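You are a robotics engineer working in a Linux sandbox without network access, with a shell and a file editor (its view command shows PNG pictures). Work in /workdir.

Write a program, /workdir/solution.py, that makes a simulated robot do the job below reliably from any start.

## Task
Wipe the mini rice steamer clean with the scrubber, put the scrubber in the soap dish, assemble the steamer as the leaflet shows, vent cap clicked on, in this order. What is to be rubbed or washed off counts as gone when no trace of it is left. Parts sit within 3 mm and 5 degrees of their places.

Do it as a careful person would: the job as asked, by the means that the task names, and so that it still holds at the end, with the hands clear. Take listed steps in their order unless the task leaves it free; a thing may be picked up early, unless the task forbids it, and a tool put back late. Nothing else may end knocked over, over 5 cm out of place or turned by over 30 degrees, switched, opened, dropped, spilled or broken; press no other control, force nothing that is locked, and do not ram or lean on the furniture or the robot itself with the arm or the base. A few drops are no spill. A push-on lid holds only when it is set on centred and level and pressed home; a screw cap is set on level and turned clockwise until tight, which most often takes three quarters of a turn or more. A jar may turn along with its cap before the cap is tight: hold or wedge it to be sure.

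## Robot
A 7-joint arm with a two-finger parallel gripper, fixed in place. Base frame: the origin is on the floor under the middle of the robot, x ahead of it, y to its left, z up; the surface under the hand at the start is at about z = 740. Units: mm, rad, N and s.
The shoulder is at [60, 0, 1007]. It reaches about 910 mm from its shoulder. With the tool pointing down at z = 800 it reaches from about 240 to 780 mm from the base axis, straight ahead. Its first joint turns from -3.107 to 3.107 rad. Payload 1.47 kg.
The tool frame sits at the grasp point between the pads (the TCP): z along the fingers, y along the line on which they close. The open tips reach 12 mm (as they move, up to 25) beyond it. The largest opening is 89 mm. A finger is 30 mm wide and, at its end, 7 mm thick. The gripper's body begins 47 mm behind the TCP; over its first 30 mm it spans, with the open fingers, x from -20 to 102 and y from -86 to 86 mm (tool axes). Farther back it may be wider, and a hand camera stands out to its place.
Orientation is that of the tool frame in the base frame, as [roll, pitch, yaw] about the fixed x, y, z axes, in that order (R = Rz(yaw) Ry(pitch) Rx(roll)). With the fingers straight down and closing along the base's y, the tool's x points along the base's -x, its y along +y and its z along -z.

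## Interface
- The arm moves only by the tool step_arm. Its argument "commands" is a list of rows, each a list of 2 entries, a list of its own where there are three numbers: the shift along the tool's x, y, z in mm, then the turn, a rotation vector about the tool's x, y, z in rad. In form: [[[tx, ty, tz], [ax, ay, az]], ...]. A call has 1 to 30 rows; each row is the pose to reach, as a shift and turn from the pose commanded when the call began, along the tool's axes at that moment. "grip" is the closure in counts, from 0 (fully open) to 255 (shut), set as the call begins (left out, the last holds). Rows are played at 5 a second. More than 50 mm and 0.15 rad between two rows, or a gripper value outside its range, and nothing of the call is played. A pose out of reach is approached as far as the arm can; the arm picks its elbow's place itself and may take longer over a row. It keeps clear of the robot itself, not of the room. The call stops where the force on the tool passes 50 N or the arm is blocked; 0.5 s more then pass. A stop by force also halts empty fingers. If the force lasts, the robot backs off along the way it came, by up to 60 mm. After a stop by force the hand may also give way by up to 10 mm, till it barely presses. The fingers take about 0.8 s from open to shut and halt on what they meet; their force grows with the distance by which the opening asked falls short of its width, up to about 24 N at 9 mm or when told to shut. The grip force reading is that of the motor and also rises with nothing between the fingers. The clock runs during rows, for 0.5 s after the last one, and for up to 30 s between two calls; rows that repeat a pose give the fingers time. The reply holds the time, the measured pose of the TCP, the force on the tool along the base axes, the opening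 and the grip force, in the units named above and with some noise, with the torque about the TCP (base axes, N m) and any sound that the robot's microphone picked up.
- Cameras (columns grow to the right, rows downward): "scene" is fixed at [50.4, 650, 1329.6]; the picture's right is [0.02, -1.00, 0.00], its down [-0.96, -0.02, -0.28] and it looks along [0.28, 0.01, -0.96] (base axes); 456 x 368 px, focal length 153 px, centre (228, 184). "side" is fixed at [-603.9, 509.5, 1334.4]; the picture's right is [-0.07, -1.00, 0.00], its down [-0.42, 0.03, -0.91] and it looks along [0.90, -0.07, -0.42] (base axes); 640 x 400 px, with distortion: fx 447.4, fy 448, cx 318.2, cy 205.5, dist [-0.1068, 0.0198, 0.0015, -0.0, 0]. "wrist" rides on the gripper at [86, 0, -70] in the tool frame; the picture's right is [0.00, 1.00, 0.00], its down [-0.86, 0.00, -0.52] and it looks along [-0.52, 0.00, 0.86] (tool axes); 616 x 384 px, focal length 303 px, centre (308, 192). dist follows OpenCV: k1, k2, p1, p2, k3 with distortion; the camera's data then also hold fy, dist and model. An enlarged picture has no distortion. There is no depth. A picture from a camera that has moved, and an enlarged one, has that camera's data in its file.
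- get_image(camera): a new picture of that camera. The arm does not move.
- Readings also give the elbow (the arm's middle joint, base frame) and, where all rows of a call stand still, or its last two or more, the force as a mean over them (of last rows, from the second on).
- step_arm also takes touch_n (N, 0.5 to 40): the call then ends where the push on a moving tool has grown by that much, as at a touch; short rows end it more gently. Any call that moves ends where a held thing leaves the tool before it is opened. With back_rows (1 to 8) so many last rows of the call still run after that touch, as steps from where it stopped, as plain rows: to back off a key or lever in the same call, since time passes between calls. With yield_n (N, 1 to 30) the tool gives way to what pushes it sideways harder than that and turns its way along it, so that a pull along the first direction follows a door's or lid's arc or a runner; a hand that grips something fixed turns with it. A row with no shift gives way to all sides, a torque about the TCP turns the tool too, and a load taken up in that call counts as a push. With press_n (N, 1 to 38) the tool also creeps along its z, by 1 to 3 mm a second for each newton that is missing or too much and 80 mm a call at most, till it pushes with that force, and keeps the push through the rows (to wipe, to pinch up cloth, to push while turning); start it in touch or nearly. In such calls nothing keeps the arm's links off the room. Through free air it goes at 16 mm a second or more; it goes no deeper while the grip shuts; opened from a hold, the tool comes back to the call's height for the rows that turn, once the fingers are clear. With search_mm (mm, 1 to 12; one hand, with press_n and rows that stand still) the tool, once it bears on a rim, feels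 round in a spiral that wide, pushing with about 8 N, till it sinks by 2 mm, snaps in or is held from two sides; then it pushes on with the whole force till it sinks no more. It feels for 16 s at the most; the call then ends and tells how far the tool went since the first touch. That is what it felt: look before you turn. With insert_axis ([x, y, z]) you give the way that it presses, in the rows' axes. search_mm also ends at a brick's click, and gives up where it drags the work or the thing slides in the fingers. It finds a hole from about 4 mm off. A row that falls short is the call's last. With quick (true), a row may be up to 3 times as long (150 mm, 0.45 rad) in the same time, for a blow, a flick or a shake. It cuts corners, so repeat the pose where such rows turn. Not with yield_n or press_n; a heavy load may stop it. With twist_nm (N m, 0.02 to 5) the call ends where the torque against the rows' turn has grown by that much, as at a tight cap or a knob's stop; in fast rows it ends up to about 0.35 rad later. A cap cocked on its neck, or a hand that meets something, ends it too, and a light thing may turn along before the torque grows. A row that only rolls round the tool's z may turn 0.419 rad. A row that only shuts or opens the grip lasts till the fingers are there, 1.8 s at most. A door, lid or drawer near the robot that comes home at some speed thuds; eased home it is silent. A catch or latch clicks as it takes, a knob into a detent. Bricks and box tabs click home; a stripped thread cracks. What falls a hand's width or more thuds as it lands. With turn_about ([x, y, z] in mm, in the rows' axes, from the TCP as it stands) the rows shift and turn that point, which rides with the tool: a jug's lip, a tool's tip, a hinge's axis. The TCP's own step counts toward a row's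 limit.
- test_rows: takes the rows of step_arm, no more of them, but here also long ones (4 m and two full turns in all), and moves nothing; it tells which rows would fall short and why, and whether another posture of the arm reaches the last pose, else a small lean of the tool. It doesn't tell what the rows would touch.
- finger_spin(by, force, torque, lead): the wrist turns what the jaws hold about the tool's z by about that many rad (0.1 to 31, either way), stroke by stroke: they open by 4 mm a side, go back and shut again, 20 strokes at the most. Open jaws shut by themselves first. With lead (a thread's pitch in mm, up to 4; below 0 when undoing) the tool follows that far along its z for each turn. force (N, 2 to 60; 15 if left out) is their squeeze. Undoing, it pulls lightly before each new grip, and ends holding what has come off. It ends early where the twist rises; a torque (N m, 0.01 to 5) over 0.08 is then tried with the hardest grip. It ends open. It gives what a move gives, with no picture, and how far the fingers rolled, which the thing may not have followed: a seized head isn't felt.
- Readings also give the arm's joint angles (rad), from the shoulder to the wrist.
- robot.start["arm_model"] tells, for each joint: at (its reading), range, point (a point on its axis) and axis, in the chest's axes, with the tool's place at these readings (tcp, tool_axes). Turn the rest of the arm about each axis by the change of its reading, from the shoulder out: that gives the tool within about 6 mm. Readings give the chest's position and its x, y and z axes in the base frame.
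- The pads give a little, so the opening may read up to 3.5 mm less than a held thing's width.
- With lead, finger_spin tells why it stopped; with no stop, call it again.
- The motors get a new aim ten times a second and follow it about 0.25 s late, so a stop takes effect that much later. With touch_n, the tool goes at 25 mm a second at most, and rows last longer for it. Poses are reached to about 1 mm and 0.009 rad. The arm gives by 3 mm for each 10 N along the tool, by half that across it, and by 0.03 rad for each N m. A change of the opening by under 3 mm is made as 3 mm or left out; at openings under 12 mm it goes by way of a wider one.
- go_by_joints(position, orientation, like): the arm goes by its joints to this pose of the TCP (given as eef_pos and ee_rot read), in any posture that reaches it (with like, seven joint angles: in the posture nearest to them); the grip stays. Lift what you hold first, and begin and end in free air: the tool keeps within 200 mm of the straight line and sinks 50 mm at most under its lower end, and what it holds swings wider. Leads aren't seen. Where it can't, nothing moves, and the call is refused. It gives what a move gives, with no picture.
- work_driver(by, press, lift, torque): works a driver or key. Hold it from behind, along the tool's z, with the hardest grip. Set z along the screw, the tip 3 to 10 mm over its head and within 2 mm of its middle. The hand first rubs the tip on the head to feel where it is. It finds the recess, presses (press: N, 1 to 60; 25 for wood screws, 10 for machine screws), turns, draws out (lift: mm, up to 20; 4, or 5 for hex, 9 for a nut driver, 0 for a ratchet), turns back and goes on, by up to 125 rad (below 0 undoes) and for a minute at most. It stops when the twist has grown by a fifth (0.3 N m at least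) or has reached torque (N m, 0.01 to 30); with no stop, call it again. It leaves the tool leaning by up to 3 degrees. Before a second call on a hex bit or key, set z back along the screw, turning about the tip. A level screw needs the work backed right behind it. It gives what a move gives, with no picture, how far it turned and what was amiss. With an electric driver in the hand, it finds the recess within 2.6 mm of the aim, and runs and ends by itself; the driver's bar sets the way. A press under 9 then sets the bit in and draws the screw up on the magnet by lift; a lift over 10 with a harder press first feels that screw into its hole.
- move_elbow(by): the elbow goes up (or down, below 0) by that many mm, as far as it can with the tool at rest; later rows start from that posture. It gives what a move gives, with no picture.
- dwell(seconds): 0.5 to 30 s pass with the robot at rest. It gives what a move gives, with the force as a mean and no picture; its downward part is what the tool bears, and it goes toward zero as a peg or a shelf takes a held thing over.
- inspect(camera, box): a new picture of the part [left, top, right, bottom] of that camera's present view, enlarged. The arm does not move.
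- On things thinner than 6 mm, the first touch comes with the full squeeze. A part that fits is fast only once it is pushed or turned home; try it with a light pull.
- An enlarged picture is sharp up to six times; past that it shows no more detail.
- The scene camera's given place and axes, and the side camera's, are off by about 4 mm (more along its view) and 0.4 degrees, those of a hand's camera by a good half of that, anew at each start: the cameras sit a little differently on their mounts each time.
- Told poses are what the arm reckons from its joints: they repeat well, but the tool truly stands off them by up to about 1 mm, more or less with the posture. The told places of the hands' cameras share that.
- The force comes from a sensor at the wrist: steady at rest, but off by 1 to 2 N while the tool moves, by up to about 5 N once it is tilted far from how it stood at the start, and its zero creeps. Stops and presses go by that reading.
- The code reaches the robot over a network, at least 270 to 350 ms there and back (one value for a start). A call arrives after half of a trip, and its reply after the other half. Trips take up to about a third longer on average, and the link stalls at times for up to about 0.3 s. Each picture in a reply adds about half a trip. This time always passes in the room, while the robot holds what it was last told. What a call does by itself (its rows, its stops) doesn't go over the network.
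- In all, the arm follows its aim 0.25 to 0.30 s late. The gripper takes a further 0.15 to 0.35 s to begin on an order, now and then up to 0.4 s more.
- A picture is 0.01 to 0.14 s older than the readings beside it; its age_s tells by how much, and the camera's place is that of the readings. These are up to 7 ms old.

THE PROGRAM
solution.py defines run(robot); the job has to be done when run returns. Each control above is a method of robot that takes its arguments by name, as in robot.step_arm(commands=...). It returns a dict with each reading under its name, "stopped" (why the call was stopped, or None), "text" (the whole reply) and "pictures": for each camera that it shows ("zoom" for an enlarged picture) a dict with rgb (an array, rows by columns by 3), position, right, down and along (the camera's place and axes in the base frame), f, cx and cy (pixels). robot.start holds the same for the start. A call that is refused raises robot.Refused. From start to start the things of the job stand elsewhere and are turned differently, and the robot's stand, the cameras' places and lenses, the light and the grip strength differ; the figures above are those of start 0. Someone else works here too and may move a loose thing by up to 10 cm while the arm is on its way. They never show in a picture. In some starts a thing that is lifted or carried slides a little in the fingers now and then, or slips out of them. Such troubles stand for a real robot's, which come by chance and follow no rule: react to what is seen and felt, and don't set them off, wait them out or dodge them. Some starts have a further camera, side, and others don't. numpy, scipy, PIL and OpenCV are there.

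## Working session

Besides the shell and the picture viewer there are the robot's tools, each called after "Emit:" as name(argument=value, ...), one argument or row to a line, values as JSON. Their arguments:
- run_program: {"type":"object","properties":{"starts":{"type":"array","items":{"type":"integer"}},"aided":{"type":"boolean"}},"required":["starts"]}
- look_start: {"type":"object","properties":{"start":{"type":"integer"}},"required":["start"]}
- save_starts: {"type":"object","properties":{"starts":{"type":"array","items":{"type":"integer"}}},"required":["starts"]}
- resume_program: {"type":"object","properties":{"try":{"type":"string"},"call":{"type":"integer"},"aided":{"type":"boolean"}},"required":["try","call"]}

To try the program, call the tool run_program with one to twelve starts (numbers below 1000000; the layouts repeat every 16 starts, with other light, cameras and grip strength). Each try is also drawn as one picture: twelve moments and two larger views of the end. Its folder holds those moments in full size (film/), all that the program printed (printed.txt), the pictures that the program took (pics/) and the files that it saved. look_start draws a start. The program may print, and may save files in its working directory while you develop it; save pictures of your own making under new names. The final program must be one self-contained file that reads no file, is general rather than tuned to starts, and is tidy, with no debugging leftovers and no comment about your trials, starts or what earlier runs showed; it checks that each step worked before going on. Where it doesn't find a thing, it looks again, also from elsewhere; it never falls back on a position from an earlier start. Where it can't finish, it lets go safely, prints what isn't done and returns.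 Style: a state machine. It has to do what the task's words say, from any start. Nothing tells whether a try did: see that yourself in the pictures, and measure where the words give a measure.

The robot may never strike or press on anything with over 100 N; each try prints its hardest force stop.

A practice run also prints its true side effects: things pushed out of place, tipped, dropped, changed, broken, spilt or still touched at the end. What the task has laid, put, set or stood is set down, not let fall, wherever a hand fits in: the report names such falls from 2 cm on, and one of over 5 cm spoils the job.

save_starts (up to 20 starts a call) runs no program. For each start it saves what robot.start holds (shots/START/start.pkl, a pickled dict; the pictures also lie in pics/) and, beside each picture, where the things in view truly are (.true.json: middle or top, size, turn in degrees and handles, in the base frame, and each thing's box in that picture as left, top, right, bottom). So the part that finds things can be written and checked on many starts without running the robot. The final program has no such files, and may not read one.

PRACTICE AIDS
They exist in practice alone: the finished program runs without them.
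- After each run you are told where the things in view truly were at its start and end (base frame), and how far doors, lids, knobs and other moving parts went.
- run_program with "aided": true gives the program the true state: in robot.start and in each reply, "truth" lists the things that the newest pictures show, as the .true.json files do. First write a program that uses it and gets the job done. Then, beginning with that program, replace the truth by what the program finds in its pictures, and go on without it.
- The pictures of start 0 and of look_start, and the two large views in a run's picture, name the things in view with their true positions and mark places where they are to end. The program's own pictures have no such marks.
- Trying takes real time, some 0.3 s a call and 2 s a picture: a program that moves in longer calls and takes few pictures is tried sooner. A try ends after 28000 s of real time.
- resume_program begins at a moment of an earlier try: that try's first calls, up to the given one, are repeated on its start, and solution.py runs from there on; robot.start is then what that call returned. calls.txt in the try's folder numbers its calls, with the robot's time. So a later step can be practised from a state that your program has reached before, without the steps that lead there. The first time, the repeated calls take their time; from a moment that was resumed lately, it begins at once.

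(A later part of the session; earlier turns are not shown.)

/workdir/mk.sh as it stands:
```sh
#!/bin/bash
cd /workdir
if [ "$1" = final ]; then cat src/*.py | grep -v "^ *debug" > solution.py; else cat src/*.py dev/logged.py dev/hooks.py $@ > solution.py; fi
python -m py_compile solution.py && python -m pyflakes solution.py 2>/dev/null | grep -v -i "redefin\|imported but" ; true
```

Emit:
run_program(
  starts=[4001,65543,101,104,108,109,110,111],
  aided=true,
)

```text
start 4001: the program ran to its end; ended at 785 s after 411 calls; force stops 0; side effects: none; picture: runs/044_start4001/film.png
truly, at the start (base frame, mm): scrubber middle [549.0, 252.0, 809.0], turned 85.0 degrees; mini rice steamer middle [470.0, 65.0, 812.0], turned -90.0 degrees; wand dish top [277.0, 95.0, 744.0], turned 52.0 degrees; mini steamer pot middle [322.0, 321.0, 787.0], turned 85.0 degrees; steam basket middle [330.0, -294.0, 761.0], turned 90.0 degrees; sealing ring middle [511.0, -198.0, 752.0], turned 90.0 degrees; mini steamer lid middle [500.0, 401.0, 776.0], turned 23.0 degrees; steam valve middle [368.0, 457.0, 754.0], turned 85.0 degrees; drip cup middle [286.0, -38.0, 764.0], turned -147.0 degrees; paddle holder middle [289.0, 461.0, 771.0], turned -20.0 degrees; mini rice paddle middle [511.0, -338.0, 750.0], turned 39.0 degrees; vent cap middle [373.0, -174.0, 757.0], turned 90.0 degrees; dish tray middle [422.0, 367.0, 746.0], turned -95.0 degrees; soap dish middle [277.0, 95.0, 747.0], turned 52.0 degrees
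truly, at the end (base frame, mm): scrubber middle [278.0, 95.0, 809.0], turned 123.0 degrees; mini rice steamer middle [470.0, 65.0, 812.0], turned -90.0 degrees; wand dish top [277.0, 95.0, 744.0], turned 52.0 degrees; mini steamer pot middle [469.0, 68.0, 829.0], turned -21.0 degrees; steam basket middle [469.0, 67.0, 858.0], turned 150.0 degrees; sealing ring middle [470.0, 67.0, 870.0], turned 117.0 degrees; mini steamer lid middle [476.0, 67.0, 903.0], turned -91.0 degrees; steam valve middle [510.0, 67.0, 911.0], turned 44.0 degrees; drip cup middle [469.0, -40.0, 824.0], turned -90.0 degrees; paddle holder middle [470.0, 175.0, 823.0], turned -90.0 degrees; mini rice paddle middle [470.0, 179.0, 880.0], turned -90.0 degrees; vent cap middle [511.0, 67.0, 915.0], turned 132.0 degrees; dish tray middle [422.0, 367.0, 746.0], turned -95.0 degrees; soap dish middle [277.0, 95.0, 747.0], turned 52.0 degrees; leaflet middle [773.0, 1.0, 873.0], turned -83.0 degrees
The steamer is clean and assembled.

start 65543: the program ran to its end; ended at 801 s after 415 calls; force stops 0; side effects: none; picture: runs/044_start65543/film.png
truly, at the start (base frame, mm): scrubber middle [637.0, 195.0, 809.0], turned 88.0 degrees; mini rice steamer middle [514.0, 14.0, 812.0], turned -87.0 degrees; wand dish top [347.0, 52.0, 744.0], turned -94.0 degrees; mini steamer pot middle [406.0, 251.0, 787.0], turned 88.0 degrees; steam basket middle [367.0, -349.0, 761.0], turned 90.0 degrees; sealing ring middle [548.0, -254.0, 752.0], turned 90.0 degrees; mini steamer lid middle [579.0, 341.0, 776.0], turned 26.0 degrees; steam valve middle [444.0, 390.0, 754.0], turned 88.0 degrees; drip cup middle [352.0, -121.0, 764.0], turned 137.0 degrees; paddle holder middle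 [365.0, 389.0, 771.0], turned -17.0 degrees; mini rice paddle middle [548.0, -394.0, 750.0], turned 39.0 degrees; vent cap middle [395.0, -235.0, 757.0], turned 7.0 degrees; dish tray middle [503.0, 303.0, 746.0], turned -92.0 degrees; soap dish middle [347.0, 52.0, 747.0], turned -94.0 degrees
truly, at the end (base frame, mm): scrubber middle [347.0, 53.0, 809.0], turned 129.0 degrees; mini rice steamer middle [514.0, 14.0, 812.0], turned -87.0 degrees; wand dish top [347.0, 52.0, 744.0], turned -94.0 degrees; mini steamer pot middle [512.0, 17.0, 829.0], turned 2.0 degrees; steam basket middle [513.0, 18.0, 858.0], turned 138.0 degrees; sealing ring middle [514.0, 16.0, 870.0], turned 123.0 degrees; mini steamer lid middle [520.0, 17.0, 903.0], turned -88.0 degrees; steam valve middle [555.0, 18.0, 911.0], turned 48.0 degrees; drip cup middle [519.0, -91.0, 824.0], turned 93.0 degrees; paddle holder middle [508.0, 123.0, 823.0], turned -87.0 degrees; mini rice paddle middle [508.0, 128.0, 880.0], turned -87.0 degrees; vent cap middle [555.0, 18.0, 915.0], turned 24.0 degrees; soap dish middle [347.0, 52.0, 747.0], turned -94.0 degrees; dish tray middle [503.0, 303.0, 746.0], turned -92.0 degrees; leaflet middle [842.0, -85.0, 873.0], turned -88.0 degrees
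The steamer is clean and assembled.

start 101: the program ran to its end; ended at 862 s after 441 calls; force stops 0; side effects: none; picture: runs/044_start101/film.png
truly, at the start (base frame, mm): scrubber middle [541.0, 105.0, 809.0], turned 91.0 degrees; mini rice steamer middle [451.0, -85.0, 812.0], turned -92.0 degrees; wand dish top [276.0, -47.0, 744.0], turned -76.0 degrees; mini steamer pot middle [307.0, 149.0, 787.0], turned 91.0 degrees; steam basket middle [327.0, -447.0, 761.0], turned 87.0 degrees; sealing ring middle [513.0, -363.0, 752.0], turned 87.0 degrees; mini steamer lid middle [476.0, 248.0, 776.0], turned 29.0 degrees; steam valve middle [338.0, 290.0, 754.0], turned 91.0 degrees; drip cup middle [296.0, -197.0, 764.0], turned 99.0 degrees; paddle holder middle [260.0, 285.0, 771.0], turned -14.0 degrees; mini rice paddle middle [505.0, -503.0, 750.0], turned 36.0 degrees; vent cap middle [350.0, -333.0, 757.0], turned -126.0 degrees; soap dish middle [276.0, -47.0, 747.0], turned -76.0 degrees
truly, at the end (base frame, mm): scrubber middle [277.0, -48.0, 809.0], turned -60.0 degrees; mini rice steamer middle [451.0, -85.0, 812.0], turned -92.0 degrees; wand dish top [276.0, -47.0, 744.0], turned -76.0 degrees; mini steamer pot middle [450.0, -80.0, 829.0], turned 15.0 degrees; steam basket middle [452.0, -80.0, 858.0], turned 130.0 degrees; sealing ring middle [450.0, -83.0, 870.0], turned 102.0 degrees; mini steamer lid middle [456.0, -82.0, 903.0], turned -92.0 degrees; steam valve middle [491.0, -85.0, 911.0], turned 28.0 degrees; drip cup middle [447.0, -189.0, 824.0], turned 88.0 degrees; paddle holder middle [454.0, 25.0, 823.0], turned -91.0 degrees; mini rice paddle middle [454.0, 29.0, 880.0], turned -91.0 degrees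; vent cap middle [491.0, -83.0, 915.0], turned -83.0 degrees; dish tray middle [401.0, 206.0, 746.0], turned -89.0 degrees; soap dish middle [276.0, -47.0, 747.0], turned -76.0 degrees; leaflet middle [774.0, -76.0, 873.0], turned -91.0 degrees
pick (vent cap): the vent cap is no longer where it was
The steamer is clean and assembled.

start 104: the program ran to its end; ended at 900 s after 472 calls; force stops 0; side effects: none; picture: runs/044_start104/film.png
truly, at the start (base frame, mm): scrubber middle [282.0, 625.0, 809.0], turned 127.0 degrees; mini rice steamer middle [353.0, 438.0, 812.0], turned -45.0 degrees; wand dish top [257.0, 283.0, 744.0], turned 46.0 degrees; mini steamer pot middle [67.0, 522.0, 787.0], turned 127.0 degrees; steam basket middle [514.0, 82.0, 761.0], turned 133.0 degrees; sealing ring middle [583.0, 275.0, 752.0], turned 133.0 degrees; mini steamer lid middle [145.0, 701.0, 776.0], turned 65.0 degrees; steam valve middle [10.0, 654.0, 754.0], turned 127.0 degrees; drip cup middle [386.0, 198.0, 768.0], turned -33.0 degrees; paddle holder middle [-51.0, 604.0, 771.0], turned 22.0 degrees; mini rice paddle middle [678.0, 172.0, 750.0], turned 81.0 degrees; vent cap middle [475.0, 198.0, 757.0], turned -49.0 degrees; soap dish middle [257.0, 283.0, 747.0], turned 46.0 degrees; dish tray middle [549.0, 189.0, 746.0], turned -47.0 degrees
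truly, at the end (base frame, mm): scrubber middle [256.0, 283.0, 809.0], turned -158.0 degrees; mini rice steamer middle [353.0, 438.0, 812.0], turned -45.0 degrees; wand dish top [257.0, 283.0, 744.0], turned 46.0 degrees; mini steamer pot middle [350.0, 441.0, 829.0], turned 23.0 degrees; steam basket middle [352.0, 442.0, 858.0], turned 178.0 degrees; sealing ring middle [350.0, 440.0, 870.0], turned 164.0 degrees; mini steamer lid middle [356.0, 445.0, 903.0], turned -45.0 degrees; steam valve middle [381.0, 469.0, 911.0], turned 109.0 degrees; drip cup middle [427.0, 364.0, 824.0], turned -45.0 degrees; paddle holder middle [275.0, 516.0, 823.0], turned -45.0 degrees; mini rice paddle middle [271.0, 519.0, 880.0], turned -44.0 degrees; vent cap middle [381.0, 470.0, 915.0], turned -19.0 degrees; dish tray middle [110.0, 623.0, 746.0], turned -53.0 degrees; soap dish middle [257.0, 283.0, 747.0], turned 46.0 degrees; leaflet middle [600.0, 670.0, 873.0], turned -53.0 degrees
The steamer is clean and assembled.

start 108: the program ran to its end; ended at 805 s after 413 calls; force stops 0; side effects: none; picture: runs/044_start108/film.png
truly, at the start (base frame, mm): scrubber middle [348.0, 628.0, 809.0], turned 134.0 degrees; mini rice steamer middle [431.0, 450.0, 812.0], turned -43.0 degrees; wand dish top [275.0, 352.0, 744.0], turned -41.0 degrees; mini steamer pot middle [149.0, 499.0, 787.0], turned 134.0 degrees; steam basket middle [599.0, 60.0, 761.0], turned 141.0 degrees; sealing ring middle [639.0, 260.0, 752.0], turned 141.0 degrees; mini steamer lid middle [203.0, 687.0, 776.0], turned 72.0 degrees; steam valve middle [74.0, 623.0, 754.0], turned 134.0 degrees; drip cup middle [342.0, 249.0, 764.0], turned -97.0 degrees; paddle holder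 middle [20.0, 565.0, 771.0], turned 29.0 degrees; mini rice paddle middle [748.0, 173.0, 750.0], turned 90.0 degrees; vent cap middle [533.0, 169.0, 757.0], turned 141.0 degrees; soap dish middle [275.0, 352.0, 747.0], turned -41.0 degrees
truly, at the end (base frame, mm): scrubber middle [275.0, 352.0, 809.0], turned -177.0 degrees; mini rice steamer middle [431.0, 450.0, 812.0], turned -43.0 degrees; wand dish top [275.0, 352.0, 744.0], turned -41.0 degrees; mini steamer pot middle [429.0, 452.0, 829.0], turned 62.0 degrees; steam basket middle [429.0, 454.0, 858.0], turned -172.0 degrees; sealing ring middle [429.0, 451.0, 870.0], turned 160.0 degrees; mini steamer lid middle [433.0, 457.0, 903.0], turned -43.0 degrees; steam valve middle [457.0, 482.0, 911.0], turned 93.0 degrees; drip cup middle [508.0, 380.0, 824.0], turned 137.0 degrees; paddle holder middle [350.0, 525.0, 823.0], turned -43.0 degrees; mini rice paddle middle [347.0, 527.0, 880.0], turned -42.0 degrees; vent cap middle [457.0, 482.0, 915.0], turned -171.0 degrees; dish tray middle [178.0, 605.0, 746.0], turned -46.0 degrees; soap dish middle [275.0, 352.0, 747.0], turned -41.0 degrees; leaflet middle [727.0, 624.0, 873.0], turned -62.0 degrees
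The steamer is clean and assembled.

start 109: the program ran to its end; ended at 879 s after 450 calls; force stops 0; side effects: none; picture: runs/044_start109/film.png
truly, at the start (base frame, mm): scrubber middle [382.0, 535.0, 809.0], turned 135.0 degrees; mini rice steamer middle [463.0, 340.0, 812.0], turned -55.0 degrees; wand dish top [316.0, 214.0, 744.0], turned 156.0 degrees; mini steamer pot middle [184.0, 403.0, 787.0], turned 135.0 degrees; steam basket middle [635.0, -48.0, 761.0], turned 137.0 degrees; sealing ring middle [688.0, 149.0, 752.0], turned 137.0 degrees; mini steamer lid middle [236.0, 591.0, 776.0], turned 73.0 degrees; steam valve middle [108.0, 525.0, 754.0], turned 135.0 degrees; drip cup middle [435.0, 108.0, 764.0], turned -100.0 degrees; paddle holder middle [55.0, 467.0, 771.0], turned 30.0 degrees; mini rice paddle middle [791.0, 54.0, 750.0], turned 86.0 degrees; vent cap middle [516.0, 12.0, 757.0], turned -50.0 degrees
truly, at the end (base frame, mm): scrubber middle [316.0, 215.0, 809.0], turned -9.0 degrees; mini rice steamer middle [463.0, 340.0, 812.0], turned -55.0 degrees; wand dish top [316.0, 214.0, 744.0], turned 156.0 degrees; mini steamer pot middle [461.0, 342.0, 829.0], turned 36.0 degrees; steam basket middle [461.0, 343.0, 858.0], turned 173.0 degrees; sealing ring middle [461.0, 342.0, 870.0], turned 173.0 degrees; mini steamer lid middle [466.0, 345.0, 903.0], turned -55.0 degrees; steam valve middle [495.0, 366.0, 911.0], turned 96.0 degrees; drip cup middle [523.0, 254.0, 824.0], turned 125.0 degrees; paddle holder middle [398.0, 429.0, 823.0], turned -54.0 degrees; mini rice paddle middle [396.0, 431.0, 880.0], turned -54.0 degrees; vent cap middle [495.0, 365.0, 915.0], turned 1.0 degrees; dish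 tray middle [212.0, 509.0, 746.0], turned -45.0 degrees; soap dish middle [316.0, 214.0, 747.0], turned 156.0 degrees; leaflet middle [740.0, 596.0, 873.0], turned -54.0 degrees
The steamer is clean and assembled.

start 110: the program ran to its end; ended at 928 s after 472 calls; force stops 0; side effects: none; picture: runs/044_start110/film.png
truly, at the start (base frame, mm): scrubber middle [331.0, 682.0, 809.0], turned 131.0 degrees; mini rice steamer middle [388.0, 474.0, 812.0], turned -45.0 degrees; wand dish top [242.0, 351.0, 744.0], turned -121.0 degrees; mini steamer pot middle [124.0, 565.0, 787.0], turned 131.0 degrees; steam basket middle [546.0, 97.0, 761.0], turned 135.0 degrees; sealing ring middle [606.0, 293.0, 752.0], turned 135.0 degrees; mini steamer lid middle [190.0, 749.0, 776.0], turned 69.0 degrees; steam valve middle [58.0, 693.0, 754.0], turned 131.0 degrees; drip cup middle [332.0, 263.0, 764.0], turned 86.0 degrees; paddle holder middle [0.0, 639.0, 771.0], turned 26.0 degrees; mini rice paddle middle [706.0, 195.0, 750.0], turned 84.0 degrees; vent cap middle [491.0, 212.0, 757.0], turned 135.0 degrees; soap dish middle [242.0, 351.0, 747.0], turned -121.0 degrees
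truly, at the end (base frame, mm): scrubber middle [241.0, 352.0, 809.0], turned -170.0 degrees; mini rice steamer middle [388.0, 474.0, 812.0], turned -45.0 degrees; wand dish top [242.0, 351.0, 744.0], turned -121.0 degrees; mini steamer pot middle [385.0, 475.0, 829.0], turned 26.0 degrees; steam basket middle [385.0, 477.0, 858.0], turned -180.0 degrees; sealing ring middle [386.0, 475.0, 870.0], turned 165.0 degrees; mini steamer lid middle [391.0, 480.0, 903.0], turned -45.0 degrees; steam valve middle [416.0, 505.0, 911.0], turned 114.0 degrees; drip cup middle [463.0, 399.0, 824.0], turned -45.0 degrees; paddle holder middle [310.0, 551.0, 823.0], turned -45.0 degrees; mini rice paddle middle [308.0, 555.0, 880.0], turned -45.0 degrees; vent cap middle [416.0, 505.0, 915.0], turned 166.0 degrees; dish tray middle [160.0, 669.0, 746.0], turned -49.0 degrees; soap dish middle [242.0, 351.0, 747.0], turned -121.0 degrees; leaflet middle [569.0, 746.0, 873.0], turned -49.0 degrees
The steamer is clean and assembled.

start 111: the program ran to its end; ended at 880 s after 459 calls; force stops 0; side effects: none; picture: runs/044_start111/film.png
truly, at the start (base frame, mm): scrubber middle [382.0, 535.0, 809.0], turned 135.0 degrees; mini rice steamer middle [461.0, 350.0, 812.0], turned -43.0 degrees; wand dish top [360.0, 183.0, 744.0], turned -17.0 degrees; mini steamer pot middle [184.0, 403.0, 787.0], turned 135.0 degrees; steam basket middle [622.0, -11.0, 761.0], turned 128.0 degrees; sealing ring middle [707.0, 175.0, 752.0], turned 128.0 degrees; mini steamer lid middle [236.0, 591.0, 776.0], turned 73.0 degrees; steam valve middle [108.0, 525.0, 754.0], turned 135.0 degrees; drip cup middle [522.0, 91.0, 768.0], turned 49.0 degrees; paddle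 holder middle [55.0, 467.0, 771.0], turned 30.0 degrees; mini rice paddle middle [793.0, 65.0, 750.0], turned 76.0 degrees; vent cap middle [582.0, 110.0, 757.0], turned 128.0 degrees
truly, at the end (base frame, mm): scrubber middle [360.0, 183.0, 809.0], turned 13.0 degrees; mini rice steamer middle [461.0, 350.0, 812.0], turned -43.0 degrees; wand dish top [360.0, 183.0, 744.0], turned -17.0 degrees; mini steamer pot middle [459.0, 350.0, 829.0], turned 62.0 degrees; steam basket middle [460.0, 352.0, 858.0], turned 179.0 degrees; sealing ring middle [459.0, 351.0, 870.0], turned 159.0 degrees; mini steamer lid middle [464.0, 355.0, 903.0], turned -43.0 degrees; steam valve middle [488.0, 381.0, 911.0], turned 92.0 degrees; drip cup middle [537.0, 277.0, 824.0], turned -44.0 degrees; paddle holder middle [381.0, 425.0, 823.0], turned -44.0 degrees; mini rice paddle middle [378.0, 427.0, 880.0], turned -44.0 degrees; vent cap middle [488.0, 380.0, 915.0], turned 145.0 degrees; dish tray middle [212.0, 509.0, 746.0], turned -45.0 degrees; soap dish middle [360.0, 183.0, 747.0], turned -17.0 degrees; leaflet middle [723.0, 590.0, 873.0], turned -35.0 degrees
pick (pot): the pot is no longer where it was
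pick (lid): stopped in row 4: the held thing left the tool; the commanded pose is now the measured one
The steamer is clean and assembled.
```

```bash
cd /workdir && python dev/off.py runs/044_*; grep -h -B2 "## basket" runs/044_start104/log.txt runs/044_start101/log.txt runs/044_start108/log.txt | cut -c1-175;  grep -h "FIT.*_pot \|FIT.*_steamer " runs/044_start104/log.txt | cut -c1-150 | tail -16
```

```text
044_start101 pot s+1 seen [-0.2  1.8] true [-0.7  2.3] 2.4 | basket s+1 seen [ 0.6 -0.4] true [1.  1.6] 1.9
044_start104 pot s+1 seen [0.8 1.1] true [0.5 1.5] 1.6 | basket s+1 seen [ 0.1 -0.6] true [2.3 1. ] 2.5
044_start108 pot s+1 seen [0.5 0.3] true [0.6 0.1] 0.6 | basket s+1 seen [0.3 0.4] true [0.6 0.1] 0.6
044_start109 pot s+1 seen [0.6 0.6] true [-0.8  0.7] 1.0 | basket s+1 seen [0.4 0. ] true [0.6 0.9] 1.1
044_start110 pot s+1 seen [-0.1  0.5] true [-0.9  0.1] 0.9 | basket s+1 seen [0.5 0.1] true [ 0.5 -0. ] 0.5
044_start111 pot s+1 seen [ 0.3 -1.1] true [-0.9 -1.2] 1.5 | basket s+1 seen [1.  0.6] true [ 1.3 -0.6] 1.4
044_start4001 pot s+1 seen [-0.2  0.2] true [-0.5  0.3] 0.6 | basket s+1 seen [ 0.2 -0.4] true [-0.4  0.4] 0.6
044_start65543 pot s+1 seen [-1.   0.5] true [-1.3  0.4] 1.4 | basket s+1 seen [0.5 0.1] true [-0.3  0.3] 0.5
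pot mean [ 0.1  0.5  0.1  0.5 -0.5  0.5] sd [0.5 0.8 0.5 0.8 0.6 1. ] max seen-axis 1.8
basket mean [ 0.4 -0.   0.4  0.4  0.7  0.5] sd [0.3 0.4 0.5 0.5 0.8 0.6] max seen-axis 1.4
ring mean [0.4 0.3 0.  0.4 0.2 0.4] sd [0.5 0.6 0.6 0.8 0.5 0.6] max seen-axis 1.8
FIT 068_measure_base_pot 1.00 n20 [350.6 441.1 829.6] y-104.4 t0.0 d [-0.3 -1.1  0.1] [0. 0. 0.] T [350.0, 441.0, 829.0] y23.0 t0 z[786.0, 873.0]
  180 386s step_arm {'commands': 15, 'touch_n': 4} [351.4, 442.2, 882.7] F [1.0, 0.3, 0.9] M [0.07, 0.1, 0.03] gap 15.7 gf 22.8 q [ 1.12  0.29 -0.14  1.93  0.05  0.93 -0.11] S
## basket short by 0.3
--
  184 inspect {'camera': 'wrist', 'box': [131, 7, 477, 316]}
FIT 069_check_basket 0.96 n161 [351.5 442.  858.6] y45.6 t0.1 d [ 0.5 -0.2  0.6] [-0.1  0.1  0. ] T [351.0, 442.0, 858.0] y178.0 t0 z[841.0, 876.0]
## basket away 0.6,0.6 [ 0.1  0.6 55.1] [0.  0.1 0. ] 0.96
--
  157 340s dwell {'seconds': 0.5} [449.7, -81.7, 922.3] F [-0.2, -0.2, 0.5] M [0.01, -0.02, 0.01] gap 15.6 gf 27.5   
  158 344s step_arm {'commands': 15, 'touch_n': 4} [450.3, -81.0, 884.7] F [-0.4, -0.3, 1.3] M [0.06, -0.03, 0.01] gap 15.6 gf 28.3 q [ 0.11 -0.13 -0.31  2.43 -0.06  0.84  0.1
## basket short by 0.6
--
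  162 inspect {'camera': 'wrist', 'box': [132, 5, 483, 318]}
FIT 052_check_basket 0.95 n161 [450.1 -80.8 858.7] y43.9 t0.1 d [ 0.5 -0.5  0.4] [0.  0.1 0. ] T [452.0, -81.0, 858.0] y130.0 t0 z[841.0, 876.0]
## basket away 0.7,0.4 [ 0.6  0.3 54.9] [0.1 0.1 0. ] 0.95
--
FIT 045_measure_base_pot 1.00 n26 [429.1 451.8 828.9] y-72.1 t0.0 d [-0.3 -0.1  0.1] [0. 0. 0.] T [429.0, 452.0, 829.0] y62.0 t0 z[786.0, 873.0]
  152 317s step_arm {'commands': 15, 'touch_n': 4} [429.2, 452.6, 881.8] F [0.4, 0.3, 0.4] M [0.01, 0.07, -0.03] gap 15.2 gf 27.5 q [ 0.7   0.47  0.22  1.68 -0.12  1.    0.14]
## basket short by 0.5
--
  156 inspect {'camera': 'wrist', 'box': [134, 19, 479, 323]}
FIT 046_check_basket 0.99 n160 [429.1 452.3 857.6] y47.9 t0.1 d [-0.1  0.5  0.1] [-0.1  0.1 -0. ] T [429.0, 452.0, 858.0] y-172.0 t0 z[841.0, 876.0]
## basket away 0.5,0.1 [-0.5  0.1 54.6] [ 0.   0.1 -0. ] 0.99
FIT 055_measure_held_pot 0.95 n152 [ 66.9 524.3 818.5] y-0.0 t0.6 d [0.5 0.3 0.2] [-0.1 -0.1 -0. ] T [68.0, 523.0, 818.0] y127.0 t1 z[774.0, 863.0]
FIT 056_measure_base_steamer 0.94 n103 [351.3 440.9 810.4] y-44.4 t0.0 d [ 0.2 -0.5 -0.3] [0.  0.  0.1] T [353.0, 438.0, 812.0] y-45.0 t0 z[740.0, 884
FIT 057_measure_held_pot 0.97 n152 [351.  441.6 965.8] y-104.5 t0.1 d [-0.1  0.  -0. ] [-0.  -0.1 -0. ] T [350.0, 441.0, 966.0] y23.0 t0 z[922.0, 1010
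FIT 058_measure_held_pot 0.97 n152 [350.7 440.4 916.7] y-104.4 t0.1 d [-0.   0.1  0.1] [-0.  0. -0.] T [350.0, 440.0, 917.0] y23.0 t0 z[873.0, 961.0]
FIT 059_measure_base_steamer 0.91 n90 [351.2 441.  810. ] y-44.4 t0.0 d [-0.1  0.1 -0.3] [0. 0. 0.] T [353.0, 438.0, 812.0] y-45.0 t0 z[740.0, 884.0]
FIT 060_check_pot 0.97 n188 [351.  442.2 829.5] y-104.4 t0.1 d [-0.2  1.2  0.1] [0.1 0.1 0. ] T [350.0, 441.0, 829.0] y23.0 t0 z[786.0, 873.0]
FIT 065_measure_base_pot 1.00 n23 [350.7 441.3 829.6] y-104.4 t0.0 d [-0.3 -0.9  0.1] [0. 0. 0.] T [350.0, 441.0, 829.0] y23.0 t0 z[786.0, 873.0]
FIT 068_measure_base_pot 1.00 n20 [350.6 441.1 829.6] y-104.4 t0.0 d [-0.3 -1.1  0.1] [0. 0. 0.] T [350.0, 441.0, 829.0] y23.0 t0 z[786.0, 873.0]
FIT 074_measure_base_steamer 0.94 n78 [351.4 441.2 809.6] y-44.5 t0.0 d [ 0.2  0.2 -0.4] [ 0.   0.  -0.1] T [353.0, 438.0, 812.0] y-45.0 t0 z[740.0, 8
FIT 077_measure_base_steamer 0.84 n63 [351.1 441.1 809.5] y-44.5 t0.0 d [-0.3 -0.1 -0.2] [ 0.  0. -0.] T [353.0, 438.0, 812.0] y-45.0 t0 z[740.0, 884.
FIT 083_measure_base_steamer 0.00 n0 [351.1 441.1 809.5] y-44.5 t0.0 d [0. 0. 0.] [0. 0. 0.] T [353.0, 438.0, 812.0] y-45.0 t0 z[740.0, 884.0]
FIT 086_measure_base_steamer 0.00 n0 [351.1 441.1 809.5] y-44.5 t0.0 d [0. 0. 0.] [0. 0. 0.] T [353.0, 438.0, 812.0] y-45.0 t0 z[740.0, 884.0]
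FIT 109_measure_base_steamer 0.92 n25 [350.1 440.1 809.7] y-44.5 t0.0 d [-1.  -1.   0.2] [0. 0. 0.] T [353.0, 438.0, 812.0] y-45.0 t0 z[740.0, 884.0]
FIT 112_measure_base_steamer 0.77 n22 [349.9 440.2 809.8] y-44.5 t0.0 d [-0.1  0.1  0.1] [ 0.  0. -0.] T [353.0, 438.0, 812.0] y-45.0 t0 z[740.0, 884.
FIT 135_measure_base_steamer 1.00 n26 [351.4 441.1 809.8] y-44.6 t0.0 d [1.3 1.  0.2] [ 0.   0.  -0.1] T [353.0, 438.0, 812.0] y-45.0 t0 z[740.0, 884.
FIT 140_measure_base_steamer 0.95 n22 [351.2 441.5 809.9] y-44.7 t0.0 d [-0.2  0.3  0. ] [ 0.   0.  -0.1] T [353.0, 438.0, 812.0] y-45.0 t0 z[740.0, 8
```

```bash
cd /workdir && ./mk.sh final && awk 'length>110' solution.py; grep -c debug solution.py; cp solution.py dev/final_b.py; md5sum solution.py
```

```text
0
0db6ab40294bdddc3036b13d323b8059  solution.py
```

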